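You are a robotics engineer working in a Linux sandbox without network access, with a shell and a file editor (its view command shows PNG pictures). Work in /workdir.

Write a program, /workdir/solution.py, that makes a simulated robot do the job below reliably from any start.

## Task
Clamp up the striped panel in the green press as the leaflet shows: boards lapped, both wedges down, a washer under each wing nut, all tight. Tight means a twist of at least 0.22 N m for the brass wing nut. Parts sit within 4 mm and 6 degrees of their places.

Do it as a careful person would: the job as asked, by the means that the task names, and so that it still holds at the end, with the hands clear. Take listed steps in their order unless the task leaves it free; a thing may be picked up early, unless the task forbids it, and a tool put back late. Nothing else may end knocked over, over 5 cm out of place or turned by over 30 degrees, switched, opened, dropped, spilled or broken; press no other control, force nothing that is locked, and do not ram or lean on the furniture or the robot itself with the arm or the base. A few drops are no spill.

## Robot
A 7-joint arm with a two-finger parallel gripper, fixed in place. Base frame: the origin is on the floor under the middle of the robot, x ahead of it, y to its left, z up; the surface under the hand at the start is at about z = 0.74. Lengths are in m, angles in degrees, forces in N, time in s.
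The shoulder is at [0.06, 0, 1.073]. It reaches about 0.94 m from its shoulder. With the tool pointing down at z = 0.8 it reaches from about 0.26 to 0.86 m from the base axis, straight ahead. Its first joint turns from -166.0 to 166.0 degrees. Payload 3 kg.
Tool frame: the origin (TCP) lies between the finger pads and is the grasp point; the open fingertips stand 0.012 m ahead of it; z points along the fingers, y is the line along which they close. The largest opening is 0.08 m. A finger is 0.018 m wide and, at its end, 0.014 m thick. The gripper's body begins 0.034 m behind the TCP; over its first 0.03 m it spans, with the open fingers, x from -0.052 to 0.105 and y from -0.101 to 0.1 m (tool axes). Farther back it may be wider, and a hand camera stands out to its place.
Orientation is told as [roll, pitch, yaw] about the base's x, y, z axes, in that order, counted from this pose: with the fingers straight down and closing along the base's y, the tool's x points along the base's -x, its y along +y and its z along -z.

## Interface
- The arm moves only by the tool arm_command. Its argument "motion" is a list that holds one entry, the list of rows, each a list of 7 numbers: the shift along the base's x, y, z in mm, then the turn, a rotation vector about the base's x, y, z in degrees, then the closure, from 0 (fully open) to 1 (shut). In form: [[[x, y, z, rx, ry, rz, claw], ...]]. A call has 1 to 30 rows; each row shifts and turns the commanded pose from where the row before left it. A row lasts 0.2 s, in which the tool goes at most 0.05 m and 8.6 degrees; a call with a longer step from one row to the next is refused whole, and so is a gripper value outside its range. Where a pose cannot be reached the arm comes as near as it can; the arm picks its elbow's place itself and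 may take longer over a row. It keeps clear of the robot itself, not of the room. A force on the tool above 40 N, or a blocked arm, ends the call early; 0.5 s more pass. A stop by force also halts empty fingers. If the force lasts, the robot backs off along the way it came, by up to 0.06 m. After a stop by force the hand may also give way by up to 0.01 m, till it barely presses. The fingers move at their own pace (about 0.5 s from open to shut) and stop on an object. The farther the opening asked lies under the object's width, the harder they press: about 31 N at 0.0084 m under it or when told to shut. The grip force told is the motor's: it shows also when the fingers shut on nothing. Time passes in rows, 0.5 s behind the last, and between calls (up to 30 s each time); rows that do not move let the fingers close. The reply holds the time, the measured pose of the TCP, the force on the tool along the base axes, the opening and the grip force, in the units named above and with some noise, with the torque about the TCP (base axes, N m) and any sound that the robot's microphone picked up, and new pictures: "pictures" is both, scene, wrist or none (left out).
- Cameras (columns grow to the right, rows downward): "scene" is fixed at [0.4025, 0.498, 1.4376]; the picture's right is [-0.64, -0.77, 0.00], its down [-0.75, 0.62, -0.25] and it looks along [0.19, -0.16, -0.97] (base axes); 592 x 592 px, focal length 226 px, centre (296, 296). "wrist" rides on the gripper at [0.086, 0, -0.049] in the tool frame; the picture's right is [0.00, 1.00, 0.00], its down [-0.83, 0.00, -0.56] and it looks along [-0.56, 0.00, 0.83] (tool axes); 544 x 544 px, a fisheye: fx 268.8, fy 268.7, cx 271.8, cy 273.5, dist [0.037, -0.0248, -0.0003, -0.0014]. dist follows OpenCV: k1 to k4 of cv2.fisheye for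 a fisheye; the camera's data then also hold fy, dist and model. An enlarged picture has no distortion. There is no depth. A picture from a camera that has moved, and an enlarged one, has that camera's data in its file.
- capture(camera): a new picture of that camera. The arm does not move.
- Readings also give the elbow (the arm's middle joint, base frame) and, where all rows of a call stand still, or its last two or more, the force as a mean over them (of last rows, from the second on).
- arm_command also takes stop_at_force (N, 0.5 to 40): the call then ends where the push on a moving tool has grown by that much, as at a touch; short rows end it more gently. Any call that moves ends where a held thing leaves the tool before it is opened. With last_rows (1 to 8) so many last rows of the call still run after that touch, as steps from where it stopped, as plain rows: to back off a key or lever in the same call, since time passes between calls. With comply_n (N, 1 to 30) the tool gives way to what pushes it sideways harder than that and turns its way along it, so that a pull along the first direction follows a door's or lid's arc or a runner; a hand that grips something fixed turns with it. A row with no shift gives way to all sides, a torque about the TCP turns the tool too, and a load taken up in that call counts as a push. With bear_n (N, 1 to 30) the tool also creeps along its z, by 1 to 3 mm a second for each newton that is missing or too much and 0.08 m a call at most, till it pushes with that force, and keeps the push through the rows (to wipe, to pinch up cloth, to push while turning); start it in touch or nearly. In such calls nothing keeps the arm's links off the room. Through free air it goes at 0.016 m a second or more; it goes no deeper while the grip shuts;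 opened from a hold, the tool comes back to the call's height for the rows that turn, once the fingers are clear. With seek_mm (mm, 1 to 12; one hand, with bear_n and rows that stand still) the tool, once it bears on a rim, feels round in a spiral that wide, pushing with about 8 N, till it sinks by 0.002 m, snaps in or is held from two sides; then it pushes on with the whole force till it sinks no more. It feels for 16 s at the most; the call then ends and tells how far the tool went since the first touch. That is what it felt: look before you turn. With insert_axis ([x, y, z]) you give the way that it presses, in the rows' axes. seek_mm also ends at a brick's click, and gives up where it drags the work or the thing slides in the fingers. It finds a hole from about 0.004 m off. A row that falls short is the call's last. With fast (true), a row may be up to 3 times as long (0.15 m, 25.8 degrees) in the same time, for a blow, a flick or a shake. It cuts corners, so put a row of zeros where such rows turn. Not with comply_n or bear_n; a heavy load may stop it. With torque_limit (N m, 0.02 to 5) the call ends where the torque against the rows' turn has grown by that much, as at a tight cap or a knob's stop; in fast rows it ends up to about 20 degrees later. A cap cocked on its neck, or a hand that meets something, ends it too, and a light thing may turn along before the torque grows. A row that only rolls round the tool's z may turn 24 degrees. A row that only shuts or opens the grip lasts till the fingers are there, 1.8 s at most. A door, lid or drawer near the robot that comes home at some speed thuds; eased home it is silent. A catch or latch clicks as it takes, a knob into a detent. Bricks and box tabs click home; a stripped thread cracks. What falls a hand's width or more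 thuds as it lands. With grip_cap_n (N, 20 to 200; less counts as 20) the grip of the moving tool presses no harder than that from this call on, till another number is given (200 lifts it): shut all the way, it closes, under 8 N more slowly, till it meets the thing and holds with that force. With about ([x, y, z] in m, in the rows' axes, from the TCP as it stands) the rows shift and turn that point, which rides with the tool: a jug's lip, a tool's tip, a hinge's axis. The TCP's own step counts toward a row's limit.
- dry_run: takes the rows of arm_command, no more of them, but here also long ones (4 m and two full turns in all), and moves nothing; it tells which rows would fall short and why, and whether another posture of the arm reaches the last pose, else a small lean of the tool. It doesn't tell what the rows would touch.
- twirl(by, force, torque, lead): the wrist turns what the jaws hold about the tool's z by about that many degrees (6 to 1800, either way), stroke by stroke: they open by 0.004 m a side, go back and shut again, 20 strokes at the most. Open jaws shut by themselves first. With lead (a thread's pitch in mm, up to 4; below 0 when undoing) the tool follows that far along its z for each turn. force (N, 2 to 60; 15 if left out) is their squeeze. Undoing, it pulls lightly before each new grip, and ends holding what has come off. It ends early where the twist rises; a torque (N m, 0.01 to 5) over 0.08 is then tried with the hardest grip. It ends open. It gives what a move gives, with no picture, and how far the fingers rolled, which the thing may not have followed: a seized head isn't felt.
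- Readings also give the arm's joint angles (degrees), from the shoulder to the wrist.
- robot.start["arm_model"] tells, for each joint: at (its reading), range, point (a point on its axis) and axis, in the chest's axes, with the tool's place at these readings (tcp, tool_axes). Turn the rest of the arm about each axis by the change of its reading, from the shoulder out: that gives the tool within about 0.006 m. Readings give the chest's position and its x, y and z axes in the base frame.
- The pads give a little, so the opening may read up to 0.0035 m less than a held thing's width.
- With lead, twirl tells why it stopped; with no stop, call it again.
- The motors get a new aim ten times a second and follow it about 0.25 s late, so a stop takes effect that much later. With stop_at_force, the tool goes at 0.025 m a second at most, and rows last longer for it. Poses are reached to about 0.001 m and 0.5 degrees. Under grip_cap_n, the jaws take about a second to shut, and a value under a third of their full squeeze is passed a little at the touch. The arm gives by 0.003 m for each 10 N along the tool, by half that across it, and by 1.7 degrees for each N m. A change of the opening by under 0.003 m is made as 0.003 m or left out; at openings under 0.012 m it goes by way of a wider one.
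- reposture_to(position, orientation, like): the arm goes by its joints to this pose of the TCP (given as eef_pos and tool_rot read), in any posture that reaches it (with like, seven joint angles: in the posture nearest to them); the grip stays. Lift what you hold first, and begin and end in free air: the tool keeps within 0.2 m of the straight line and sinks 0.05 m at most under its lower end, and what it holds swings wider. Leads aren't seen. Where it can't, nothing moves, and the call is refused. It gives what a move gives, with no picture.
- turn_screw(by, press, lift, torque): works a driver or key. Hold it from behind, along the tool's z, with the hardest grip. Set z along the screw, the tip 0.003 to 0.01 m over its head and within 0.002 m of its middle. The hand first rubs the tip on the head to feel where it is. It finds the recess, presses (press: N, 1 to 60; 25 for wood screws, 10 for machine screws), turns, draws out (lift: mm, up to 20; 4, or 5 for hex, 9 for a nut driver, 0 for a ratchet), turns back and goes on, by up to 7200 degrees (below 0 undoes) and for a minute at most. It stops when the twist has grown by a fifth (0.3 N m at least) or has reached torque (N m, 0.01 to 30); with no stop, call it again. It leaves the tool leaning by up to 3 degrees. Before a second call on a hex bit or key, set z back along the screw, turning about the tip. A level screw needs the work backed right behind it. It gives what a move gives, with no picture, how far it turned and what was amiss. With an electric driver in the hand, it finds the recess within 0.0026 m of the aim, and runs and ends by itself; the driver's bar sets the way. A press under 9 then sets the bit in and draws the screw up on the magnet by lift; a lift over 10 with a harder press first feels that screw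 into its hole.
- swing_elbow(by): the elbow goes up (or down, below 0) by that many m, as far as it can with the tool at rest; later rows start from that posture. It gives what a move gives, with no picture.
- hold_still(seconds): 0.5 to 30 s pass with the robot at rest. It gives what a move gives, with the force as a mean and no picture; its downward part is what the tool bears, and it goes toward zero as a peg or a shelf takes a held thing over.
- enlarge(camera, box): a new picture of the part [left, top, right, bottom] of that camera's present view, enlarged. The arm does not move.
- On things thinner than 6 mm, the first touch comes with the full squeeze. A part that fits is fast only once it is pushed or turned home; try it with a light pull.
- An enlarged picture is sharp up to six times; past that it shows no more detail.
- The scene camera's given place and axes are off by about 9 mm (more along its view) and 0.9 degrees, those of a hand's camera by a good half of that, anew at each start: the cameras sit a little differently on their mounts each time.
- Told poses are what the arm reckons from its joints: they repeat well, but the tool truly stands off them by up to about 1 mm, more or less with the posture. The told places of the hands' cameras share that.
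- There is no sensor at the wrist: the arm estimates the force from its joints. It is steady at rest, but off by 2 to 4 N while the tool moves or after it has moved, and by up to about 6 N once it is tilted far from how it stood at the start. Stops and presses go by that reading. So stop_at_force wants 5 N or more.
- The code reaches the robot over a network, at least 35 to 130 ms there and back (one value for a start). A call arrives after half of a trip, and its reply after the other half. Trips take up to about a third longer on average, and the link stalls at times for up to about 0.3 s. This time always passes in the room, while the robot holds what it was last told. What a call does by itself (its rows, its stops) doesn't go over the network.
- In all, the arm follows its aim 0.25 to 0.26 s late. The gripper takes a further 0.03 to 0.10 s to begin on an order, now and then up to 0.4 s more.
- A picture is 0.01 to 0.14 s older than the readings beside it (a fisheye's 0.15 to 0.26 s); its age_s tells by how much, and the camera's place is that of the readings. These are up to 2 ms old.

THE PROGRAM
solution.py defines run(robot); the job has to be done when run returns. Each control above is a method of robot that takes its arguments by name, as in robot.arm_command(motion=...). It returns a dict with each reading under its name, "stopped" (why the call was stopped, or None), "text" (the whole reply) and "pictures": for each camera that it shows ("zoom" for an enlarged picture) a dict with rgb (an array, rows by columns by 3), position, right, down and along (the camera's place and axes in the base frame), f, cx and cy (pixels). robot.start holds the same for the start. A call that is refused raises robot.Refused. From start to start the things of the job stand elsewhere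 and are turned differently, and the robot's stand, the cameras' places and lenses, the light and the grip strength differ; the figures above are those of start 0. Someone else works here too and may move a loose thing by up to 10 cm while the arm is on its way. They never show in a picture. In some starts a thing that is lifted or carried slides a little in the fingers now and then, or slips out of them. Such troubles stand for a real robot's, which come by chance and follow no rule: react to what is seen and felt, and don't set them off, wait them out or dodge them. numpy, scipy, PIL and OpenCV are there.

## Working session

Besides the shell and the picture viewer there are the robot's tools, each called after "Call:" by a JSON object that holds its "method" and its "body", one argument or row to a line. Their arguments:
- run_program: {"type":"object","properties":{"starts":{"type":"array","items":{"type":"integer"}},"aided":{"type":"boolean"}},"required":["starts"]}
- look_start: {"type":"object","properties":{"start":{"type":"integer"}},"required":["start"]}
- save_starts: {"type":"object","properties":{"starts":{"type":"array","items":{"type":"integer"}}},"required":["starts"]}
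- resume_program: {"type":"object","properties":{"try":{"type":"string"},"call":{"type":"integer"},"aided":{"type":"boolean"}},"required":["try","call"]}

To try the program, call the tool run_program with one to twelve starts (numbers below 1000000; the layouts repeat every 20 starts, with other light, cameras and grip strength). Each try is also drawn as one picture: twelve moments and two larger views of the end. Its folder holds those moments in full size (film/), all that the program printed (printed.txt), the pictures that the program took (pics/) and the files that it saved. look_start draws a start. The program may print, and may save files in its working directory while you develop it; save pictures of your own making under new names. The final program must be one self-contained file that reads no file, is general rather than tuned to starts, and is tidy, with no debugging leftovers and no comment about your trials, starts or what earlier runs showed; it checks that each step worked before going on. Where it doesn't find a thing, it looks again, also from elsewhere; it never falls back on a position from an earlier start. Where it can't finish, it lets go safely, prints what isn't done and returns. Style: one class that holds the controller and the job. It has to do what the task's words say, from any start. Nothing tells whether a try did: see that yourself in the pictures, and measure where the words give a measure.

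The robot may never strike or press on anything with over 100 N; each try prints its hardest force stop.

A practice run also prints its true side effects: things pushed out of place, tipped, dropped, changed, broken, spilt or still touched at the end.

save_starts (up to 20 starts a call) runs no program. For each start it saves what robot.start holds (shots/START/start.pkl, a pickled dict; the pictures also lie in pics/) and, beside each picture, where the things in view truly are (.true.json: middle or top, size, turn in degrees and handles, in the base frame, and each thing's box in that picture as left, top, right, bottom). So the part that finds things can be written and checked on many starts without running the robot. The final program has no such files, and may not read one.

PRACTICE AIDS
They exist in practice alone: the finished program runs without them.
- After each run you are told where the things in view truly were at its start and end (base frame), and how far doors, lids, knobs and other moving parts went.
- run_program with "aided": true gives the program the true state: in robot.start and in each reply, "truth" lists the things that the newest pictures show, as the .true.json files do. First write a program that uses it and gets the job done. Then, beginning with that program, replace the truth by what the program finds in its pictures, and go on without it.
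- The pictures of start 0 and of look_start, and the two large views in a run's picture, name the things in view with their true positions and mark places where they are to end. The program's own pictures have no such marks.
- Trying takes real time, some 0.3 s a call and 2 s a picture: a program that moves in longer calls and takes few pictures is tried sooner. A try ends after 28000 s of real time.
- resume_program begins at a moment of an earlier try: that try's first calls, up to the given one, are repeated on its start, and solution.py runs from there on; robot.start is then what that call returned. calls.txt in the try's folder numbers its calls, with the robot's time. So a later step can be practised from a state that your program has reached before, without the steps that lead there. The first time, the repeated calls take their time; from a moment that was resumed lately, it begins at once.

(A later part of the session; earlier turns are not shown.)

```bash
cd /workdir && cat src/g_handle.py
```

```text
    # ------------------------------------------------------------ planning

    def obstacles(self, without=None):
        return [part for part in self.furniture + self.fixed + self.loose if part is not without]

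    def reaches(self, tool):
        """Whether the arm comes to a pose and to one before it, with reach to spare and its wrist clear."""
        for back in (APPROACH, 0):
            joints = self.joints_for(along_tool(tool, -back))
            if joints is None or joints[3] < 37 or abs(joints[4]) > 115 or not -190 < joints[6] < 100:
                return False
            wrist = thing("wrist", pose(apply(self.chest, arm_frames(self.arm, joints)[0][5])))
            if lowest(wrist) < BENCH_Z + 0.015 or any(gap_between(wrist, other) < 0.01 for other in self.obstacles()):
                return False
        return True

    def pick_option(self, part, at, grip):
        """The slack of each finger and the risk of taking a part at a pose by a grip, or None."""
        tool = at @ grip.pose
        if lean_of(tool) > MOST_LEAN:
            return None
        obstacles = self.obstacles(without=part)
        gaps = {}
        for slack in (5 * MM, 3.2 * MM, 2 * MM):
            gaps[slack] = min(slack, hand_gap(tool, grip.width + 2 * slack, [*obstacles, thing(part.kind, at)]))
            if gaps[slack] > 0.7 * slack:
                break
        slack = max(gaps, key=lambda slack: round(gaps[slack], 4))
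        if gaps[slack] < 0.5 * MM:
            return None
        gap = min(gaps[slack], hand_gap(tool, grip.width, obstacles),
                  hand_gap(along_tool(tool, -0.012), grip.width + 2 * slack, obstacles))
        if gap < 0.5 * MM or not self.reaches(tool):
            return None
        shunned = sum(np.abs(tool - failed).max() < 0.02 for failed in self.failed_picks)
        stretch = max(0.0, 46 - self.joints_for(tool)[3]) / 3
        return slack, lean_of(tool) / 30 + max(0.0, 3 - gap / MM) + stretch + SHUNNED * shunned

    def release_height(self, part, tool, width, most):
        """How far over a pose the hand must let go of a part to touch nothing, or None."""
        obstacles = self.obstacles(without=part)

        def clear(rise):
            return all(hand_gap(shifted(tool, UP * rise), width + extra, obstacles, HAND_MARGIN) >= HAND_MARGIN
                       for extra in (2 * RELEASE_SLACK, 0))

        rises = np.arange(0, most + 0.1 * MM, 0.5 * MM)
        first = 0 if clear(0) else bisect_left(rises, True, key=clear) if clear(most) else None
        if first is None or first == len(rises) or not self.reaches(shifted(tool, UP * rises[first])):
            return None
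        return rises[first]

    def landing(self, part, grip, goals, most_drop, budget=np.inf, known=None):
        """The best of some (goal, cost) pairs, given cheapest first, to bring a gripped part to, or None."""
        best, known = None, {} if known is None else known
        for goal, cost in islice(goals, 48):
            if cost >= budget:
                break
            tool = goal @ grip.pose
            key = tuple(tool.round(4).ravel())
            if key not in known:
                known[key] = self.release_height(part, tool, grip.width, most_drop)
            if known[key] is not None and cost + known[key] / (5 * MM) < budget:
                budget = cost + known[key] / (5 * MM)
                best = SimpleNamespace(part=part, grip=grip, goal=goal, drop=known[key], cost=budget)
        return best

    def plan(self, part, grips, goals_for, most_drop):
        """The cheapest way to take a part and to bring it to one of the goals for that grip, or None."""
        best, least, known = None, np.inf, {}
        for grip in sorted(grips, key=lambda grip: grip.cost):
            option = grip.cost < least and self.pick_option(part, part.pose, grip)
            if option:
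                slack, risk = option
                plan = self.landing(part, grip, goals_for(grip), most_drop, least - grip.cost - risk, known)
                if plan:
                    plan.slack, plan.risk, plan.cost = slack, risk, plan.cost + grip.cost + risk
                    best, least = plan, plan.cost
        return best

    def plan_for_press(self, part, place):
        """Brings a part to its place with the camera looking ahead, or with a nut, ready for a half turn."""
        goals = [self.press.pose @ seat for seat in place.seats]
        facing = self.facing
        if part.kind == "nut":
            facing = heading(goals[0][:3, 3]) + STROKE_END + 180

        def goals_for(grip):
            return cheapest_first((goal, abs(wrapped(heading(-(goal @ grip.pose)[:3, 0]) - facing)) / 120)
                                  for goal in goals)

        return self.plan(part, [grip for grip in GRIPS[part.kind] if grip.exact], goals_for, place.most_drop)

    def room_on(self, mat, part):
        """A function that tells how far points on a mat are from its edges and from other things."""
        step, corner = 4 * MM, SHAPES["mat"].points.max(0)[:2]

        def cells(points):
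            return ((apply(inverse(mat.pose), points)[..., :2] + corner) / step + 1).astype(np.int32)

        free = np.pad(np.ones((2 * corner[::-1] / step).astype(int), np.uint8), 1)
        for other in self.obstacles(without=part):
            if other.kind != "mat":
                cv2.fillConvexPoly(free, cv2.convexHull(cells(apply(other.pose, other.shape.points))), 0)
        room = cv2.distanceTransform(free, cv2.DIST_L2, 3) * step
        return lambda points: sample(room, cells(points), 0)

    def goals_aside(self, part):
        """A function that gives (goal, cost) pairs on the mats for a grip.

        The part is stood upright where an exact grip can take it; failing that it is only moved to
        where it can be stood upright.
        """
        rooms = [(apply(mat.pose, lattice((105, 150, 0), 15)), heading(mat.pose[:3, 0]), self.room_on(mat, part))
                 for mat in self.mats]
        outline, known = part.shape.skin[::1 + len(part.shape.skin) // 60], {}
        exact = [grip for grip in GRIPS[part.kind] if grip.exact]
        righting = [grip for grip in GRIPS[part.kind]
                    if lean_of(part.pose @ grip.pose) <= MOST_LEAN and ways_to_stand(part.kind, grip)]

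        def spots_for(attitude, cost):
            for (spots, mat_yaw, room), tool_yaw in product(rooms, range(0, 360, 90)):
                turned = turn(UP, mat_yaw + tool_yaw) @ attitude
                gaps = room(spots[:, None] + outline @ turned.T).min(1)
                costs = (np.maximum(0.06 - gaps, 0) / 0.02 + np.abs(np.hypot(*spots.T[:2]) - 0.55) / 0.1
                         + np.linalg.norm(spots - part.pose[:3, 3], axis=1) / 0.3 + np.where(gaps < 0.008, np.inf, 0))
                for _ in range(5):
                    spot = spots[costs.argmin()]
                    twist = abs(wrapped(mat_yaw + tool_yaw - heading(spot) - 30)) / 180
                    if costs.min() < np.inf:
                        yield resting(part.kind, spot, turned, MAT_Z).pose, cost + costs.min() + twist
                    costs[np.linalg.norm(spots - spot, axis=1) < 0.04] = np.inf

        def handy(goal):
            key = tuple(goal.round(3).ravel())
            if key not in known:
                known[key] = any(self.pick_option(part, settled(part.kind, goal, MAT_Z).pose, grip)
                                 for grip in (exact if goal[2, 2] > UPRIGHT else righting))
            return known[key]

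        def goals_for(grip):
            goals = []
            for attitude, cost in ways_to_stand(part.kind, grip) or [(part.pose[:3, :3], ONLY_MOVED)]:
                tool_yaw = lean_and_yaw(pose(rotation=attitude) @ grip.pose)[1]
                goals += spots_for(turn(UP, -tool_yaw) @ attitude, cost)
            return (pair for pair in cheapest_first(goals) if handy(pair[0]))

        return goals_for

    def plan_push(self, part):
        """The shortest push of the shut fingers that brings a part to where it can be taken, or None."""
        obstacles, middle = self.obstacles(without=part), part.pose[:3, 3]
        corners = apply(part.pose, part.shape.points) - middle
        angles = range(0, 360, 90 if part.shape.radius > 0.05 else 45)
        for length, angle in product((0.02, 0.035, 0.05, 0.07), angles):
            way = turn(UP, heading(long_axis(part)) + angle)[:, 0]
            moved = [thing(part.kind, shifted(part.pose, way * length * share)) for share in (0.3, 0.6, 1)]
            goal = settled(part.kind, moved[-1].pose, height_under(middle + way * length, self.mats + self.fixed))
            if (apply(inverse(self.bench), goal.pose[:3, 3])[1] < BENCH_FRONT + 0.02
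                    or any(gap_between(*pair) < -1.5 * MM for pair in product([*moved, goal], obstacles))):
                continue
            for level, (twist, half) in product((BENCH_Z, MAT_Z, lowest(part)), PUSH_SIDES):
                behind = middle + way * ((corners @ way).min() - half - 4 * MM)
                start = pose((*behind[:2], level + FINGERTIP + 2 * MM), tool_axes(heading(way) + twist))
                path = [shifted(start, way * step) for step in np.linspace(0, length + 4 * MM, 4)]
                if (level < middle[2] + corners[:, 2].max() - 3.5 * MM
                        and all(hand_gap(tool, 0, obstacles) > MM and self.reaches(tool) for tool in path)):
                    if any(self.pick_option(part, goal.pose, grip) for grip in GRIPS[part.kind]):
                        return SimpleNamespace(part=part, start=start, end=path[-1], goal=goal.pose)
                    break
        return None

    # ------------------------------------------------------------ handling

    def lower(self, target, force=8):
        """Goes to a pose, the last stretch slowly; tells whether it got there without a touch."""
        way = target[:3, 3] - self.tool[:3, 3]
        near = shifted(target, -unit(way) * min(np.linalg.norm(way), 0.012))
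        rows = rows_between(self.tool, near, 4.5) + rows_between(near, target, 2.5)
        return self.command(rows, stop_at_force=force)

    def look_at(self, part, margin=0.01, ahead=0.03):
        """A picture of a part, or of as much of it as is not farther ahead of the fingers than this."""
        points = apply(inverse(self.tool) @ part.pose, part.shape.skin)
        points = points[points[:, 0] > min(-ahead, points[:, 0].max() - 0.06)]
        return self.look(apply(self.tool, points + margin * unit(points - points.mean(0))))

    def see_again(self, part):
        """Takes a part off the loose ones, makes sure that it is still there and corrects its pose."""
        self.loose.remove(part)
        self.wanted = part
        fit(part, [self.look_at(part)], self.obstacles(), reach=2.5, doubt=spread((1.5, 1.5, 0.4), (0.5, 0.5, 1.5)))
        if part.support < 0.35:
            raise Mishap(f"the {part.kind} is no longer where it was")

    def pick(self, plan):
        part, grip = plan.part, plan.grip
        self.failed_picks.append(part.pose @ grip.pose)
        self.set_opening(grip.width + 2 * plan.slack)
        self.travel(along_tool(part.pose @ grip.pose, -APPROACH), rest=2)
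        self.see_again(part)
        tool = part.pose @ grip.pose
        self.move(along_tool(tool, -0.028), stride=15)
        if not self.lower(tool) or np.linalg.norm((self.tool - tool)[:3, 3]) > 2 * MM:
            raise Mishap(f"the fingers did not get round the {part.kind}")
        self.set_opening(0)
        if not -4.5 * MM < self.opening - grip.width < 2 * MM:
            raise Mishap(f"the fingers did not close on the {part.kind}")
        self.failed_picks.pop()
        part.taken_as = shifted(inverse(grip.pose), (inverse(self.tool) @ tool)[:3, 3] * (1, 0, 1))
        if not self.move(shifted(self.tool, 0.015 * UP), stride=5, stop_at_force=12):
            raise Mishap(f"the {part.kind} did not come up")
        part.grip, part.in_hand, self.held = grip, part.taken_as, part

    def see_in_hand(self):
        """Finds how the held part sits in the fingers, which square it but may let it slide.

        Between two pictures the hand comes down a little, so that only the part keeps its place in them.
        """
        part, views = self.held, []
        for step in (None, SIDESTEP):
            if step is not None:
                self.move(self.tool @ pose(step), stride=6, rest=2)
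            if self.opening < 2.5 * MM:
                raise Mishap(f"the {part.kind} has slipped out of the fingers")
            views.append(self.look_at(thing(part.kind, self.tool @ part.taken_as), 0.014, 0.09))
        view = views[1]
        view.layers += views[0].layers
        part.pose = view.tool @ part.taken_as
        twists = spins((0, 1, 0), range(-24, 25, 3)) + spins(UP, (NUT_FLATS, -NUT_FLATS)) * (part.kind == "nut")
        doubts = spread((2, 0.3, 0.35), (0.3, 1.5, 0.3)), spread((4, 0.3, 4), (0.3, 5, 0.3))
        stayed = relocate(part, view, (), view.tool, twists, (12, 0, 9), doubts)
        if part.support < 0.2:
            raise Mishap(f"the {part.kind} does not sit well in the fingers")
        part.in_hand = inverse(view.tool) @ part.pose
        if not stayed:
            part.taken_as = part.in_hand

    def let_go(self):
        width, self.held = self.held.grip.width, None
        self.set_opening(width + 2 * RELEASE_SLACK)
        self.move(along_tool(self.tool, -APPROACH), stride=12, rest=2)

    def lay_aside(self, plan):
        """Sets the held part down on a mat, and sees how it has come to lie."""
        part = self.held
        self.travel(shifted(plan.goal, UP * 0.04) @ plan.grip.pose, rest=2)
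        with suppress(Mishap):
            self.see_in_hand()
        target = plan.goal @ inverse(part.in_hand)
        drop = self.release_height(part, target, part.grip.width, plan.drop + 4 * MM)
        self.lower(shifted(plan.goal, UP * plan.drop) @ plan.grip.pose if drop is None
                   else shifted(target, UP * drop))
        self.let_go()
        part.pose, self.wanted = plan.goal, None
        self.find_again(part, stayed=True)

    def push(self, plan):
        """Pushes a part along the bench, and sees how it has come to lie."""
        part = plan.part
        self.set_opening(0)
        self.travel(along_tool(plan.start, -APPROACH), rest=2)
        self.see_again(part)
        if not self.lower(plan.start):
            raise Mishap(f"the fingers did not get behind the {part.kind}")
        self.move(plan.end, stride=4, stop_at_force=12)
        self.move(shifted(self.tool, 3 * MM * unit((plan.start - plan.end)[:3, 3])))
        part.pose, self.wanted = plan.goal, None
        self.find_again(part, stayed=True)

    def make_handy(self, parts):
        """Lays aside or pushes one of some parts, none of which can be taken as its place needs it."""
        plans = []
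        for part in reversed(parts):
            if all(plan.cost > ONLY_MOVED for plan in plans):
                most_drop = RIGHTS_ITSELF[family_of(part.kind)][1]
                plans += filter(None, [self.plan(part, GRIPS[part.kind], self.goals_aside(part), most_drop)])
        plan = min(plans, key=lambda plan: plan.cost, default=None)
        push = None if plan and plan.risk < SHUNNED else next(filter(None, map(self.plan_push, parts)), None)
        if push:
            self.push(push)
        elif plan:
            self.pick(plan)
            self.lay_aside(plan)
        else:
            self.wanted = parts[0]
            self.loose.remove(parts[0])
            raise Mishap(f"there is no way to take the {parts[0].kind}")

    def fetch(self, place):
        """Takes a part for a place; returns the seat that its grip suits."""
        for _ in range(5):
            self.lift_elbow()
            parts = self.parts_for(place)
            if not parts:
                raise Mishap(f"no {place.kind} was found")
            parts = list(filter(self.on_press, parts)) or parts
            plans = []
            for part in parts:
                if all(plan.risk > 0.8 for plan in plans):
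                    plans += filter(None, [self.plan_for_press(part, place)])
            if plans:
                plan = min(plans, key=lambda plan: plan.cost)
                self.pick(plan)
                return inverse(self.press.pose) @ plan.goal
            self.make_handy(parts)
        raise Mishap(f"the {place.kind} does not come to lie as it is needed")

    def free_hand(self):
        """After a mishap: sets down what is still held, opens the fingers and draws back."""
        self.command([STILL] * 2)
        part = self.held
        if part:
            part.pose = self.tool @ part.in_hand
        if part and self.opening > 2.5 * MM:
            self.move(shifted(self.tool, 0.02 * UP), stride=6)
            plan = self.landing(part, part.grip, self.goals_aside(part)(part.grip), 0.02)
            if plan is None:
                raise Mishap(f"there is no room to set the {part.kind} down")
            self.lay_aside(plan)
        else:
            self.held = None
            if self.claw == 1 and self.opening > 2.5 * MM:
                self.set_opening(self.opening + 0.008)
            self.move(along_tool(self.tool, -APPROACH), stride=12)

    def recover(self):
        self.free_hand()
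        self.set_opening(FULL_OPENING)
        self.find_press_again()
        part, self.wanted = self.wanted, None
        if part:
            self.find_again(part, stayed=self.on_press(part))

    def persist(self, what, action, *arguments):
        """Does something, and tries anew after a mishap."""
        for attempt in range(ATTEMPTS):
            try:
                if attempt:
                    self.recover()
                return action(*arguments)
            except Mishap as mishap:
                print(f"A try with the {what} failed: {mishap}.")
        raise Mishap(f"every try with the {what} failed")

    def install(self, place, put):
        """Fetches a part and puts it in its place, unless a try that seemed to fail has left it there."""
        def attempt():
            for part, seat in product(self.loose, place.seats):
                if part.kind == place.kind and sits_at(part, self.press.pose @ seat):
                    self.loose.remove(part)
                    return self.count_in(part)
            return put(self.fetch(place), place.most_drop)

        return self.persist(place.kind, attempt)

    # ------------------------------------------------------------ putting parts in

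    def hand_at(self, x, y, z):
        """The tool's pose at a point of the press (mm), the fingers closing along the press."""
        return pose(apply(self.press.pose, np.array([x, y, z]) * MM),
                    tool_axes(self.facing))

    def hover(self, seat):
        """Holds the part just over its seat; returns the tool's pose that would put it there."""
        part, rise = self.held, 0.0

        def tool_over_seat(height):
            return self.press.pose @ shifted(seat, UP * height) @ inverse(part.in_hand)

        def check_press():
            part.pose = self.tool @ part.in_hand
            view = self.look(apply(self.tool, block((-30, 75), (-60, 60), (5, 50)) * MM))
            if not self.follow_press(view, [part]):
                raise Mishap("the press is no longer where it was")

        while min(gap_between(self.carried(tool_over_seat(rise))[-1], other) for other in self.fixed) < 3 * MM:
            rise += MM
        self.travel(tool_over_seat(rise + 0.03), rest=2)
        check_press()
        for _ in range(3):
            before = part.in_hand
            self.move(tool_over_seat(rise + 0.012) @ pose(-SIDESTEP), stride=6, rest=2)
            check_press()
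            self.see_in_hand()
            if angle_between(before[:3, 2], part.in_hand[:3, 2]) < 4:
                break
        self.move(tool_over_seat(rise + 0.006), tool_over_seat(rise), stride=6, rest=1)
        self.settle(tool_over_seat(rise), 0.25 * MM)
        return tool_over_seat(0)

    def insert(self, seat, most_drop, force=8, short=2 * MM):
        """Lowers the held part toward its seat, as far as the hand has room. If it sticks, tries beside that."""
        part = self.held
        for aside in FEELERS:
            seated = self.hover(shifted(seat, (seat @ inverse(part.in_hand))[:3, :2] @ aside))
            drop = self.release_height(part, seated, part.grip.width, most_drop + 4 * MM)
            if drop is None:
                raise Mishap(f"the {part.kind} has slid too far in the fingers")
            self.lower(shifted(seated, UP * drop), force)
            if self.tool[2, 3] < seated[2, 3] + drop + short:
                return
            self.move(shifted(self.tool, 0.01 * UP), stride=5)
        raise Mishap(f"the {part.kind} did not go in")

    def see_placed(self, part, seat):
        """Finds a part that was let go near its seat; tells whether it sits there."""
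        part.pose = self.press.pose @ seat
        view = self.look(apply(self.tool, block((-60, 90), (-80, 80), (45, 80)) * MM))
        self.follow_press(view, [part])
        part.pose = self.press.pose @ seat
        fit(part, [view], self.fixed, reach=3, doubt=spread((2, 2, 0.7), 1), play=EXACT)
        return part.support > 0.33 and sits_at(part, self.press.pose @ seat)

    def count_in(self, part):
        part.seat, self.wanted = inverse(self.press.pose) @ part.pose, None
        self.placed.append(part)
        return part

    def put(self, seat, most_drop):
        part = self.held
        self.insert(seat, most_drop)
        self.let_go()
        if not self.see_placed(part, seat):
            part.pose = self.press.pose @ seat
            raise Mishap(f"the {part.kind} does not sit in its place")
        return self.count_in(part)
```

```bash
cd /workdir && cat src/h_job.py src/z_run.py
```

```text
    # ------------------------------------------------------------ the panel and the wedges

    def lay_cauls(self, height):
        for y in (56, -56):
            self.install(order("caul", 0, y, height), self.put)

    def close_panel(self):
        """Pushes the boards that are in the press together, against the fence."""
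        boards = [part for part in self.placed if family_of(part.kind) == "board"]
        places = FIRST_BOARD_X + BOARD_PITCH * np.arange(len(boards))
        free = boards[-1].seat[0, 3] / MM + 38
        self.set_opening(0)
        self.travel(self.hand_at(free, 0, 55))
        self.lower(self.hand_at(free, 0, 30.5))
        self.move(self.hand_at(places[-1] + 29.5, 0, 30.5), stride=1.2, rest=2, stop_at_force=10)
        self.move(self.hand_at(free, 0, 30.5), self.hand_at(free, 0, 60), self.hand_at(places[-1], -10, 85),
                  stride=10, rest=2)
        for board, x in zip(boards, places):
            board.seat = pose((x * MM, *board.seat[1:3, 3]))
        self.placed.remove(boards[-1])
        closed = self.see_placed(boards[-1], boards[-1].seat)
        self.count_in(boards[-1])
        if not closed:
            raise Mishap("the boards did not close up")

    def lay_panel(self):
        x = FIRST_BOARD_X
        for kind, walnut in PANEL:
            if kind == "last board":
                self.persist("boards", self.close_panel)
                x = self.placed[-1].seat[0, 3] / MM + BOARD_PITCH
            board = self.install(order(kind, x + BOARD_GAP, 0, 23.3, (0,), 9, walnut), self.put)
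            x = max(board.seat[0, 3] / MM, x + BOARD_GAP / 2) + BOARD_PITCH

    def put_wedge(self, seat, most_drop):
        part = self.held
        self.insert(seat, most_drop, force=20, short=15 * MM)
        seat = shifted(seat, UP * ((self.tool @ part.in_hand)[2, 3] - (self.press.pose @ seat)[2, 3]))
        self.let_go()
        part.pose = self.press.pose @ seat
        return self.count_in(part)

    def press_wedge(self, wedge):
        """Presses a wedge down with the shut fingers, which also measure how far down it is."""
        x, y, z = wedge.seat[:3, 3] / MM
        self.set_opening(0)
        self.travel(self.hand_at(x, y, z + 48))
        for past in (5, 8, 10, 11):
            self.move(self.hand_at(x, y, WEDGE_DOWN - past), stride=1.5, rest=2)
            proud = apply(inverse(self.press.pose), self.tool[:3, 3])[2] / MM - WEDGE_DOWN
            self.move(shifted(self.tool, (past + proud + 4) * MM * UP), stride=10, rest=1)
            if proud < 1:
                break
        wedge.seat[2, 3] = (26.5 + max(proud, 0)) * MM
        wedge.pose = self.press.pose @ wedge.seat
        if abs(proud) > 3:
            raise Mishap("a wedge is not down in its slot")

    def set_wedges(self):
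        wedges = []
        for y in (22, -22):
            wedges.append(self.install(order("wedge", 97.4, y, 30, most_drop=8), self.put_wedge))
            self.persist("wedge", self.press_wedge, wedges[-1])
        for wedge in wedges:
            self.persist("wedge", self.press_wedge, wedge)

    # ------------------------------------------------------------ the washers and the nuts

    def lay_washers(self):
        for x, y, _ in STUDS / MM:
            self.install(order("washer", x, y, 48.4, range(0, 360, 15), 8), self.put)

    def hand_on(self, nut, yaw, rise=0.0):
        return pose(nut.pose[:3, 3] + UP * (NUT_GRIP + rise), tool_axes(yaw))

    def stroke_start(self, nut):
        """The yaw at which the fingers meet the flats of a nut's hub with room for a stroke."""
        least = heading(nut.pose[:3, 3]) + STROKE_END + 45
        return least + (heading(nut.pose[:3, 0]) - NUT_FLATS - least) % 180

    def come_to_nut(self, nut):
        """Brings the open fingers round a nut that stands on its stud, unless they are there."""
        if np.linalg.norm((self.tool - self.hand_on(nut, 0))[:3, 3]) < 8 * MM:
            return
        self.move(shifted(self.tool, 0.03 * UP), stride=12)
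        self.lift_elbow()
        self.set_opening(0.03)
        yaw = self.stroke_start(nut)
        self.travel(self.hand_on(nut, yaw, 0.03), rest=2)
        self.follow_press(self.look(apply(self.tool, block((-60, 90), (-80, 80), (45, 80)) * MM)))
        self.see_nut(nut)
        yaw += wrapped(self.stroke_start(nut) - yaw, 180)
        self.move(self.hand_on(nut, yaw, 0.025))
        if not self.lower(self.hand_on(nut, yaw, 3 * MM)):
            raise Mishap("the fingers did not get round a nut")
        self.set_opening(NUT_SWEEP)

    def grip_nut(self, nut):
        """Winds the open fingers back round a nut and shuts them on its hub."""
        start = self.stroke_start(nut)
        self.command([(0, 0, 3, 0, 0, 0), *roll_rows(start - lean_and_yaw(self.tool)[1])])
        self.move(self.hand_on(nut, start))
        self.settle(self.hand_on(nut, start), 1.2 * MM)
        self.set_opening(0)
        if not 0.014 < self.opening < 0.021:
            raise Mishap("the fingers did not close on a nut's hub")

    def stroke(self, nut, degrees, torque, stride=22.5):
        """Screws the gripped nut on and lets go of it; tells how far it went and whether a torque ended that."""
        start = lean_and_yaw(self.tool)[1]
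        degrees = min(degrees, start - heading(self.tool[:3, 3]) - STROKE_END)
        self.command(roll_rows(-degrees, stride), torque_limit=torque)
        resisted, yaw = "torque" in (self.reading["stopped"] or ""), lean_and_yaw(self.tool)[1]
        self.set_opening(NUT_SWEEP)
        nut.pose = pose(nut.pose[:3, 3] - UP * THREAD_PITCH * (start - yaw) / 360, turn(UP, yaw + NUT_FLATS))
        nut.seat = inverse(self.press.pose) @ nut.pose
        return start - yaw, resisted

    def see_nut(self, nut):
        """Finds a nut on its stud and its gap to the washer, and follows the press if that was dragged."""
        view = self.look(nut.pose[:3, 3] + block((-24, 24), (-24, 24), (-18, 18)) * MM)
        under = min((part for part in self.placed if part.kind == "washer"), key=lambda part: distance(part, nut))
        seen, washer = nut_over_washer(nut, under.pose[2, 3], view)
        if min(seen.support, washer.support) < 0.4:
            raise Mishap("a nut is not seen on its stud")
        nut.gap = (seen.pose - washer.pose)[2, 3] - NUT_OVER_WASHER
        yaw = heading((inverse(self.press.pose) @ seen.pose)[:3, 0])
        nut.seat = pose((*nut.seat[:2, 3], under.seat[2, 3] + NUT_OVER_WASHER + nut.gap), turn(UP, yaw))
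        dragged = unit((seen.pose - nut.pose)[:3, 3] * (1, 1, 0)) * max(0.0, distance(seen, nut) - 1.2 * MM)
        self.shift_press(thing("press", shifted(self.press.pose, dragged)))
        nut.pose = self.press.pose @ nut.seat

    def put_nut(self, seat, most_drop):
        """Sets the held nut on its stud and gives it half a turn."""
        nut = self.held
        self.insert(shifted(seat, -1.5 * MM * UP), most_drop, short=3.5 * MM)
        nut.pose, self.held = self.press.pose @ seat, None
        self.stroke(nut, 180, NUT_TORQUES[0])
        self.see_nut(nut)
        return self.count_in(nut)

    def run_down(self, nut):
        """Screws a nut down till it nearly meets its washer, bearing on it till its thread has taken."""
        self.come_to_nut(nut)
        for _ in range(12):
            if nut.gap < NUT_GAP + 0.25 * MM:
                return
            started = nut.gap < 6.1 * MM
            degrees = min((nut.gap - NUT_GAP) / THREAD_PITCH * 360, 900 if started else 180)
            while degrees > 30:
                self.grip_nut(nut)
                if not started:
                    self.move(shifted(self.tool, -1.5 * MM * UP))
                turned, resisted = self.stroke(nut, degrees, NUT_TORQUES[0])
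                degrees = 0 if resisted else degrees - max(turned, 30)
            self.see_nut(nut)
        raise Mishap("a nut does not run down its stud")

    def tighten(self, nut, torque):
        self.come_to_nut(nut)
        for _ in range(8):
            self.grip_nut(nut)
            _, resisted = self.stroke(nut, 180, torque, stride=6)
            self.see_nut(nut)
            if resisted and nut.gap < 0.8 * MM:
                return
        raise Mishap("a nut does not come tight")

    def screw_nuts(self):
        nuts = []
        for x, y, _ in STUDS / MM:
            nuts.append(self.install(order("nut", x, y, 63.1, range(0, 360, 15), 0), self.put_nut))
            self.persist("nut", self.run_down, nuts[-1])
        for torque, nut in product(NUT_TORQUES, nuts):
            self.persist("nut", self.tighten, nut, torque)

    # ------------------------------------------------------------ the job

    def get_ready(self):
        self.find_press()
        self.locate_leaflet()
        self.take_stock()
        self.furniture += [thing("washer bars", pose((*part.pose[:2, 3], WASHER_BAR_Z))) for part in self.loose
                           if part.kind == "washer" and lowest(part) > MAT_Z + 4 * MM]

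    def stand_clear(self):
        with suppress(Mishap, self.robot.Refused):
            self.free_hand()
        if self.press:
            with suppress(Mishap, self.robot.Refused):
                self.travel(self.hand_at(0, 0, 250))

    def steps(self):
        return [("finding the press and the parts", self.get_ready),
                ("the lower cauls", lambda: self.lay_cauls(8.3)),
                ("the boards", self.lay_panel),
                ("the wedges", self.set_wedges),
                ("the upper cauls", lambda: self.lay_cauls(38.3)),
                ("the washers", self.lay_washers),
                ("the wing nuts", self.screw_nuts)]

    def work(self):
        steps = self.steps()
        try:
            while steps:
                steps[0][1]()
                steps.pop(0)
            print("The panel is clamped up.")
        except (Mishap, self.robot.Refused) as trouble:
            print(f"Stopped because {trouble}. Not done: {', '.join(name for name, _ in steps)}.")
        self.stand_clear()


def run(robot):
    PanelClamper(robot).work()
```

```bash
cd /workdir && cat src/f_stock.py src/c_motion.py
```

```text
    # ------------------------------------------------------------ taking stock

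    @property
    def fixed(self):
        return [self.press, *self.placed]

    @property
    def mats(self):
        return [part for part in self.furniture if part.kind == "mat"]

    def on_press(self, part):
        return height_under(part.pose[:3, 3], [self.press]) > MAT_Z

    def locate_leaflet(self):
        near = self.bench @ pose((0, 0.2, 0), turn(UP, 90))
        span = apply(near, block((-70, 150), (-330, 330), (0, 260)) * MM)
        view, = self.look_round(near[:3, 3], span, heading(near[:3, 0]), [(-0.3, 0, 0.44)], (-10, -20))
        self.furniture += filter(None, [find_leaflet(view, near)])

    def survey(self, frame, height):
        """Three pictures from high above a stretch of the bench."""
        centre = frame[:3, 3]
        offsets = [(-0.08, 0, height + 0.03), (-0.11, 0.15, height), (-0.11, -0.15, height)]
        rim = centre + lathe([(280, 0)]) * MM
        views = self.look_round(centre, rim, heading(centre), offsets, (10, 0, -10, -20))
        self.lift_elbow()
        return views

    def examine(self, name, rough):
        """Looks closely at a patch; the part of that family which lies there, or None."""
        group, centre = FAMILIES[name], rough[:3, 3]
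        half, yaw = max(length for length, _ in group.sizes) / 2, heading(centre)
        if half > 50:
            yaw += wrapped(heading(rough[:3, 0]) - yaw, 180)
        back = 0.09 + 1.3 * half * MM
        offsets = [(-back, 0.085, 0.165), (-0.7 * half * MM, 0, 0.19 + 0.3 * half * MM), (-back, -0.085, 0.165)]
        span = apply(rough, block((-half - 20, half + 20), (-35, 35), (-15, 25)) * MM)
        views = self.look_round(centre, span, yaw, offsets)
        others = self.fixed + self.loose
        for view in views:
            mark_foreground(view, group.material, centre, others)
        levels = {round(height_under(centre + offset, self.mats + self.fixed), 3)
                  for offset in lattice((20, 20, 0), 20)}
        if name == "washer":
            levels.add(WASHER_BAR_Z)
        part = identify(group, rough, sorted(levels), views, others)
        if part.support < group.least_support or any(gap_between(part, other) < -4 * MM for other in others):
            return None
        part.walnut = name == "board" and is_walnut(part, views)
        return self.tell_board(part, views, others) if name == "board" else part

    def tell_board(self, board, views, others):
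        """Tells which of the boards of its wood this one is, and which way round it lies."""
        variants = [thing("lapped board", board.pose @ pose(rotation=spin)) for spin in spins(UP, (0, 180))]
        for variant in variants:
            fit(variant, views, others, reach=3)
        lapped, kind, notched = best_supported(variants), "lapped board", np.inf
        if board.walnut and not any(part.walnut for part in self.placed):
            notched = self.weigh_ends(lapped, views, others, sides=[-1])
            kind = kind if notched > 0 else "first board"
        elif not board.walnut and has_plain_top(lapped, views, others):
            kind = "last board"
            if self.weigh_ends(lapped, views, others, sides=[-1, 1]) < 0:
                lapped.pose = lapped.pose @ pose(rotation=turn(UP, 180))
        board = thing(kind, lapped.pose, walnut=board.walnut, notched=notched)
        fit(board, views, others, reach=2)
        return board

    def compare_walnut_boards(self):
        """Of three walnut boards, the one that looks least notched is the edge board."""
        boards = sorted((part for part in self.loose if part.walnut), key=lambda board: board.notched)
        kinds = [kind for kind, walnut in PANEL if walnut]
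        if len(boards) == len(kinds):
            for board, kind in zip(boards, kinds):
                board.kind, board.shape = kind, SHAPES[kind]

    def weigh_ends(self, board, views, others, sides):
        """The evidence for an overhang on a board's -x side; looks at its ends till that is clear."""
        def weigh(view):
            return sum(-side * overhang_evidence(board, view, side) for side in sides)

        evidence = sum(map(weigh, views))
        outward = board.pose[:3, 1] * np.sign(board.pose[:2, 1] @ board.pose[:2, 3])
        for ahead, left in ((outward, 0), (-outward, 0.04), (-outward, -0.04)):
            if abs(evidence) < 1.1:
                end = board.pose[:3, 3] - 0.08 * ahead
                with suppress(OutOfReach):
                    view, = self.look_round(end, end + lattice((20, 20, 0), 20), heading(ahead), [(-0.12, left, 0.165)])
                    mark_foreground(view, "wood", end, others)
                    evidence += weigh(view)
        return evidence

    def add_part(self, name, rough):
        """Adds the part at a patch to the loose ones; tells whether one lies there."""
        count = len(self.loose)
        with suppress(OutOfReach):
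            self.loose += filter(None, [self.examine(name, rough)])
        return len(self.loose) > count

    def missing(self, name):
        group = FAMILIES[name]
        return group.count - sum(part.kind in group.kinds for part in self.loose + self.placed)

    def follow_mat(self, frame, views):
        """Finds a mat. If it has been moved, the parts that lay on it have to be found anew."""
        for view in views:
            mark_foreground(view, "wood", frame[:3, 3], self.fixed)
        seen = find_mat(views, frame)
        mat = next((mat for mat in self.mats if distance(mat, seen) < 0.3), None)
        if mat is None:
            self.furniture.append(seen)
        elif np.linalg.norm(apply(seen.pose - mat.pose, mat.shape.points), axis=1).max() > 0.01:
            self.loose = [part for part in self.loose if height_under(part.pose[:3, 3], [mat]) == BENCH_Z]
            change = seen.pose @ inverse(mat.pose)
            for part in [mat, *(part for part in self.furniture if part.kind == "washer bars"
                                and distance(part, mat) < 0.25)]:
                part.pose = change @ part.pose

    def take_stock(self, wanted=None, places=MAT_PLACES, height=0.34):
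        """Finds the loose parts that are not yet known, from above these places beside the press.

        Patches that came to nothing before are only tried again for the wanted family.
        """
        frames = [self.bench @ pose((right, -0.03, MAT_Z - BENCH_Z)) for right in places]
        surveys = [(frame, self.survey(frame, height)) for frame in frames]
        leaflets = [part for part in self.furniture if part.kind == "leaflet"]
        for frame, views in surveys * (places == MAT_PLACES):
            self.follow_mat(frame, views)
        for name, group in FAMILIES.items():
            found = []
            for frame, views in surveys * (self.missing(name) > 0):
                for view in views:
                    mark_foreground(view, group.material, frame[:3, 3], self.fixed + self.loose + leaflets)
                found += patches(views, frame[:3, 3], 0.3, BENCH_Z + group.height * MM, group.sizes)
            tries = 6 if name == wanted else 4
            for patch in sorted(found, key=lambda patch: -self.promise(name, patch)):
                if tries and self.missing(name) > 0 and self.promise(name, patch) > (-1 if name == wanted else 0):
                    if not self.add_part(name, patch.pose):
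                        self.false_patches.append((name, patch))
                        tries -= 1
        self.compare_walnut_boards()

    def promise(self, name, patch):
        """How likely a patch is to be a part of that family which is not yet known."""
        right, away, _ = apply(inverse(self.bench), patch.pose[:3, 3])
        if (abs(right) > BENCH_HALF_LENGTH - 0.03 or not BENCH_FRONT - 0.015 < away < 0.3
                or any(distance(part, patch) < 0.02 for part in self.loose)):
            return -np.inf
        corner = SHAPES["mat"].points.max(0)[:2]
        off_mats = min(np.linalg.norm(np.maximum(np.abs(inverse(mat.pose) @ patch.pose)[:2, 3] - corner, 0))
                       for mat in self.mats)
        in_vain = sum(old_name == name and distance(old, patch) < 0.015 for old_name, old in self.false_patches)
        return patch.score - min(2.5 * off_mats, 0.4) - 0.6 * np.sqrt(in_vain)

    def parts_for(self, place):
        """The loose parts that would fit a place. Where none is known, looks again, also from elsewhere."""
        name = family_of(place.kind)
        for round_number, (places, height) in enumerate([*SEARCH_ROUNDS, (None, None)]):
            parts = [part for part in self.loose if (part.kind, part.walnut) == (place.kind, place.walnut)]
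            if parts or places is None:
                return parts
            if round_number or self.missing(name) <= 0:
                self.loose = [part for part in self.loose if family_of(part.kind) != name]
            self.take_stock(name, places, height)

    def find_again(self, part, stayed):
        """Takes stock to find a part; one that has probably stayed is first sought where it was last known."""
        name = family_of(part.kind)
        level = height_under(part.pose[:3, 3], self.mats + self.fixed)
        rough = pose((*part.pose[:2, 3], level + 0.01), turn(UP, heading(long_axis(part))))
        if not (stayed and self.add_part(name, rough)):
            self.take_stock(name)


# ---------------------------------------------------------------- paths

CRUISE_Z = BENCH_Z + 0.11
LANE = (-0.36, -0.07, 0), (0.36, -0.03, 1)
APPROACH = 0.045
MOST_LEAN = 60
RELEASE_SLACK = 3 * MM
HAND_MARGIN = 2.2 * MM
SIDESTEP = np.array([5, 3, 8]) * MM
FEELERS = np.array([(0, 0), (0, 0), (1.1, 0), (-1.1, 0), (0, 1), (0, -1)]) * MM
STILL = np.zeros(6)


class Mishap(Exception):
    """A step did not go as planned."""


class OutOfReach(Mishap):
    """The arm cannot come to a pose."""


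def lean_of(tool):
    return angle_between(tool[:3, 2], -UP)


def lean_and_yaw(frame):
    """A tool pose as a lean from the vertical, then a yaw that the wrist reaches without wrapping."""
    lean = rotation_between(-UP, frame[:3, 2])
    middle = heading(frame[:3, 3]) + 45
    yaw = middle + wrapped(heading(-lean.T @ frame[:3, 0]) - middle)
    return turn(UP, -yaw) @ Rotation.from_matrix(lean).as_rotvec(degrees=True), yaw


def poses_between(start, end, stride):
    """The poses of a straight move, a row apart. A last row of 3 mm lands the arm within about 0.2 mm."""
    (lean, yaw), (end_lean, end_yaw) = lean_and_yaw(start), lean_and_yaw(end)
    shift = end[:3, 3] - start[:3, 3]
    length = np.linalg.norm(shift) / MM
    angle = abs(end_yaw - yaw) + np.linalg.norm(end_lean - lean)
    if length < 0.05 and angle < 0.05:
        return [start]
    tail = 3 / length if length > 6 and stride > 3 else 0
    rows = int(np.ceil(max(length * (1 - tail) / stride, angle / 8)))
    shares = np.unique([*np.linspace(0, 1 - tail, rows + 1), 1])
    axes = [turn(UP, yaw + (end_yaw - yaw) * share) @ turn(lean + (end_lean - lean) * share, 1) @ FINGERS_DOWN
            for share in np.minimum(shares / (1 - tail), 1)]
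    return [pose(start[:3, 3] + shift * share, rotation) for share, rotation in zip(shares, axes)]


def rows_between(start, end, stride):
    way = poses_between(start, end, stride)
    return [np.r_[(after - before)[:3, 3] / MM,
                  Rotation.from_matrix(after[:3, :3] @ before[:3, :3].T).as_rotvec(degrees=True)]
            for before, after in zip(way, way[1:])]


def roll_rows(degrees, stride=22.5):
    """Rows that turn the hand about the vertical, clockwise if below 0."""
    count = max(1, int(np.ceil(abs(degrees) / stride)))
    return [(0, 0, 0, 0, 0, degrees / count)] * count


def along_tool(tool, length):
    return shifted(tool, tool[:3, 2] * length)


def hand_gap(tool, opening, obstacles, most=6 * MM):
    """How far the hand is from the bench and the obstacles, up to a most."""
    hand = hand_parts(tool, opening, "body")
    most = min(most, *(lowest(part) - BENCH_Z for part in hand))
    for part, obstacle in product(hand, obstacles):
        if most > 0:
            most = gap_between(part, obstacle, most)
    return most


# ---------------------------------------------------------------- grips and places

NUT_GRIP = 10.5 * MM
NUT_FLATS = 22.5


def grips(centre, width, yaws, pitches=(0,), shifts=(0,), backs=(0,), sides=(0,), rolls=(0,), cost=0.0,
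          exact=True):
    """Tool poses in a part's axes (mm). Only an exact grip will do to put the part into the press.

    Shifts go along the part, the first being the best; backs and sides move the pads off the centre.
    """
    return [SimpleNamespace(
        pose=pose((centre + shift * tool_axes(yaw)[:, 0]) * MM, tool_axes(yaw, pitch) @ turn((1, 0, 0), roll))
        @ pose((side * MM, 0, -back * MM)), width=width * MM, exact=exact,
        cost=cost + abs(pitch) / 30 + abs(roll) / 10 + abs(shift - shifts[0]) / 25 + (back + abs(side)) / 3)
        for yaw, pitch, shift, back, side, roll in product(yaws, pitches, shifts, backs, sides, rolls)]


def board_grips(middle, width):
    """A board goes into the press held by its upper half. To move it, it may also be held by its full width."""
    top, yaws, pitches = (middle, 0, 14.2), (90, -90), (0, -15, 15, -30, 30)
    return (grips(top, width, yaws, shifts=(8, -6, 25))
            + grips(top, width, yaws, pitches, (0, -20, 20), exact=False)
            + grips(top, width, yaws, backs=(1.2,), cost=2, exact=False)
            + grips((0, 0, 6), 36.5, yaws, pitches, (0, -25, 25, -45, 45, -65, 65), (0, 2, 4), cost=0.5, exact=False))


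GRIPS = {
    "caul": grips((0, 0, 12), 22, (0, 180), shifts=(42, 30, 55, 70), backs=(0, 2))
    + grips((0, 0, 12), 22, (0, 180), [20], shifts=(30, 25, 20, 15, 10), backs=(0, 2), cost=0.5)
    + grips((0, 0, 10), 22, (0, 180), (0, -20, 20, -35, 35), (0, *range(-130, 131, 20)), (0, 3), exact=False)
    + grips((0, 0, 0), 16, (0, 180), shifts=(0, -40, 40, -80, 80), backs=(15,), rolls=(90, -90), exact=False),
    "first board": board_grips(-3.1, 29.8),
    "lapped board": board_grips(-3.1, 29.8),
    "last board": board_grips(0, 36),
    "wedge": [grip for width, yaws in ((25.2, (90, -90)), (22, (0, 180))) for grip in
              grips((0, 0, 19), width, yaws, (0, -15, 15), backs=(0, 4, 8))
              + grips((0, 0, 12), width, yaws, range(-135, 136, 5), backs=(3, 7, 10), exact=False)]
    + grips((0, 0, 0), 52, range(0, 360, 15), backs=(5, 10), rolls=(90, -90), exact=False),
    "washer": grips((0, 0, 10.8), 24, range(0, 360, 15)),
    "nut": grips(UP * NUT_GRIP / MM, 19.1, (-NUT_FLATS, 180 - NUT_FLATS), backs=(0, 2))
    + grips(UP * NUT_GRIP / MM, 19.1, (NUT_FLATS, 180 + NUT_FLATS, 0, 180), backs=(0, 2), cost=0.3)
    + grips((0, 0, 4), 19.1, (0, 180), range(-45, 46, 15), backs=(3, 6), cost=1, exact=False)
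    + grips((0, 0, 10), 40.2, (90, -90), range(-165, 166, 3), backs=(6, 9), sides=(0, -6, 6), exact=False)
    + grips((0, 0, 10), 39.3, (70, 110, -70, -110), range(-105, 106, 5), backs=(4, 6), sides=(0, -6, 6), cost=3,
            exact=False),
}


def order(kind, x, y, z, turns=(0, 180), most_drop=20, walnut=False):
    """A place in the press (mm), the ways that a part may be turned there and how far it may slide in."""
    return SimpleNamespace(kind=kind, walnut=walnut, most_drop=most_drop * MM,
                           seats=[pose(np.array([x, y, z]) * MM, turn(UP, angle)) for angle in turns])


PANEL = [("first board", True), ("lapped board", False), ("lapped board", True),
         ("lapped board", False), ("lapped board", True), ("last board", False)]
FIRST_BOARD_X, BOARD_PITCH, BOARD_GAP = -83.2, 30, 0.7
WEDGE_DOWN = 64.7
THREAD_PITCH = 1.25 * MM
NUT_GAP = 0.2 * MM
NUT_SWEEP = 0.05
NUT_TORQUES = (0.5, 0.7)
STROKE_END = -45
# From which tilt and height a part that is let go still comes to rest upright.
RIGHTS_ITSELF = {"caul": (46, 30 * MM), "board": (20, 6 * MM), "wedge": (12, 6 * MM), "washer": (20, 6 * MM),
                 "nut": (44, 6 * MM)}
UPRIGHT = 0.67
ONLY_MOVED, SHUNNED = 30, 7
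# The yaws of the shut fingers to a push, and how far they then stand out ahead of the TCP.
PUSH_SIDES = [(90, 14.4 * MM), (-90, 14.4 * MM), (0, 9 * MM), (180, 9 * MM)]
MAT_PLACES = (0.33, -0.33)
SEARCH_ROUNDS = [(MAT_PLACES, 0.34), ((0.4, 0, -0.4), 0.28), ((0.5, 0.2, -0.2, -0.5), 0.24)]
ATTEMPTS = 6


def cheapest_first(pairs):
    return sorted(pairs, key=lambda pair: pair[1])


def ways_to_stand(kind, grip):
    """(attitude, cost) pairs in which a gripped part can be let go over a mat so that it ends upright."""
    most_tilt, most_drop = RIGHTS_ITSELF[family_of(kind)]
    axis, ways = unit(np.cross(grip.pose[:3, 2], -UP)), []
    for tilt in np.arange(0, min(lean_of(grip.pose), most_tilt) + 0.1, 2)[::-1]:
        tool = resting(kind, (0, 0), turn(axis, tilt), most_drop).pose @ grip.pose
        if min(map(lowest, hand_parts(tool, grip.width + 2 * RELEASE_SLACK, "body"))) < HAND_MARGIN:
            break
        ways.append((turn(axis, tilt), tilt / 3))
    return ways[-5:]


def settled(kind, frame, level):
    """A part as it comes to rest on a level: upright if it nearly is, else in the same attitude."""
    righted = rotation_between(frame[:3, 2], UP) if frame[2, 2] > UPRIGHT else np.eye(3)
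    return resting(kind, frame[:3, 3], righted @ frame[:3, :3], level)


def sits_at(part, goal):
    """Whether a part is upright and in line within 3 mm of a goal; wedges and nuts may be higher or lower."""
    off = inverse(goal) @ part.pose
    below, above = {"wedge": (6, 15), "nut": (10, 2)}.get(part.kind, (2.5, 2.5))
    in_line = part.kind in ("washer", "nut") or abs(wrapped(heading(off[:3, 0]), 180)) < 4
    return (np.linalg.norm(off[:2, 3]) < 3 * MM and -below < off[2, 3] / MM < above
            and angle_between(off[:3, 2], UP) < 5 and in_line)
```

```bash
cd /workdir && cat dev/seg.sh; ls runs | tail -14; sh dev/seg.sh 037_start101 322 372 220; tail -2 runs/037_start116/printed.txt | cut -c1-300
```

```text
#!/bin/sh
# seg.sh run from to [width]
awk -v a=$2 -v b=$3 '{if(match($0,/\[[0-9]+\]/))c=substr($0,RSTART+1,RLENGTH-2)+0} c>=a&&c<=b' /workdir/runs/$1/out.txt | sed -E 's/arm_command stopped: stopped in//; s/the force on the tool changed by as much as was aske/touch/; s/ +/ /g; s/\[ /[/g; s/ cpu [0-9.]+//' | cut -c1-${4:-170}
035_start99
036_start96
037_start101
037_start103
037_start104
037_start105
037_start106
037_start108
037_start112
037_start114
037_start115
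037_start116
037_start117
037_start119
 [323] placed lapped board [9.17 -0.37 22.91] [0.5 -0. 0.3] sup 0.43 
== call 323 t=469 cpu=54 real=840 lapped board
 plan lapped board [-427.85 -140.65 -4.3 ] [0.1 0.4 88.6] grip [-3.1 -8. 14.2] [180. 0. -90.] slack 5.0 drop 6.5 risk 0.8 cost 2.1 to [39.87 0. 23.3 ] [0. 0. 0.]
 [326] again [0.14 0.39 0.05] rot 0.1 sup 0.60
 press moved [-0.15 -0.19] sup 0.79
 press moved [-0.08 0.07] sup 0.67
 [337] in hand [0.64 -0.13 0.32] [-0.02 0.02 -0.06] sup [0.61 0.61 0.61 0.61 0.31 0.28] open 28.9 
 [345] insert [36.32 -7.24 44.77] [179.8 0.3 -90. ] [-3. -0.1 0.5] Tz 0.02 open 28.9
 press moved [-0.08 0.06] sup 0.80
 [348] placed lapped board [39.3 -0.21 23.2 ] [0.3 -0.2 0.6] sup 0.32 NOT OK
A try with the lapped board failed: the lapped board does not sit in its place.
 press moved [0.4 -0.18] sup 0.75
[359] board22 first board [40.04 -2.97 20.77] [3.3 1.2 1.5] sup 0.51 REJECTED
failed tries 0 |    [1396] extra: {'hardest press of base, trunk or arm so far': '31 N'} | == call 1396 t=2105 cpu=143 real=5300 end
```

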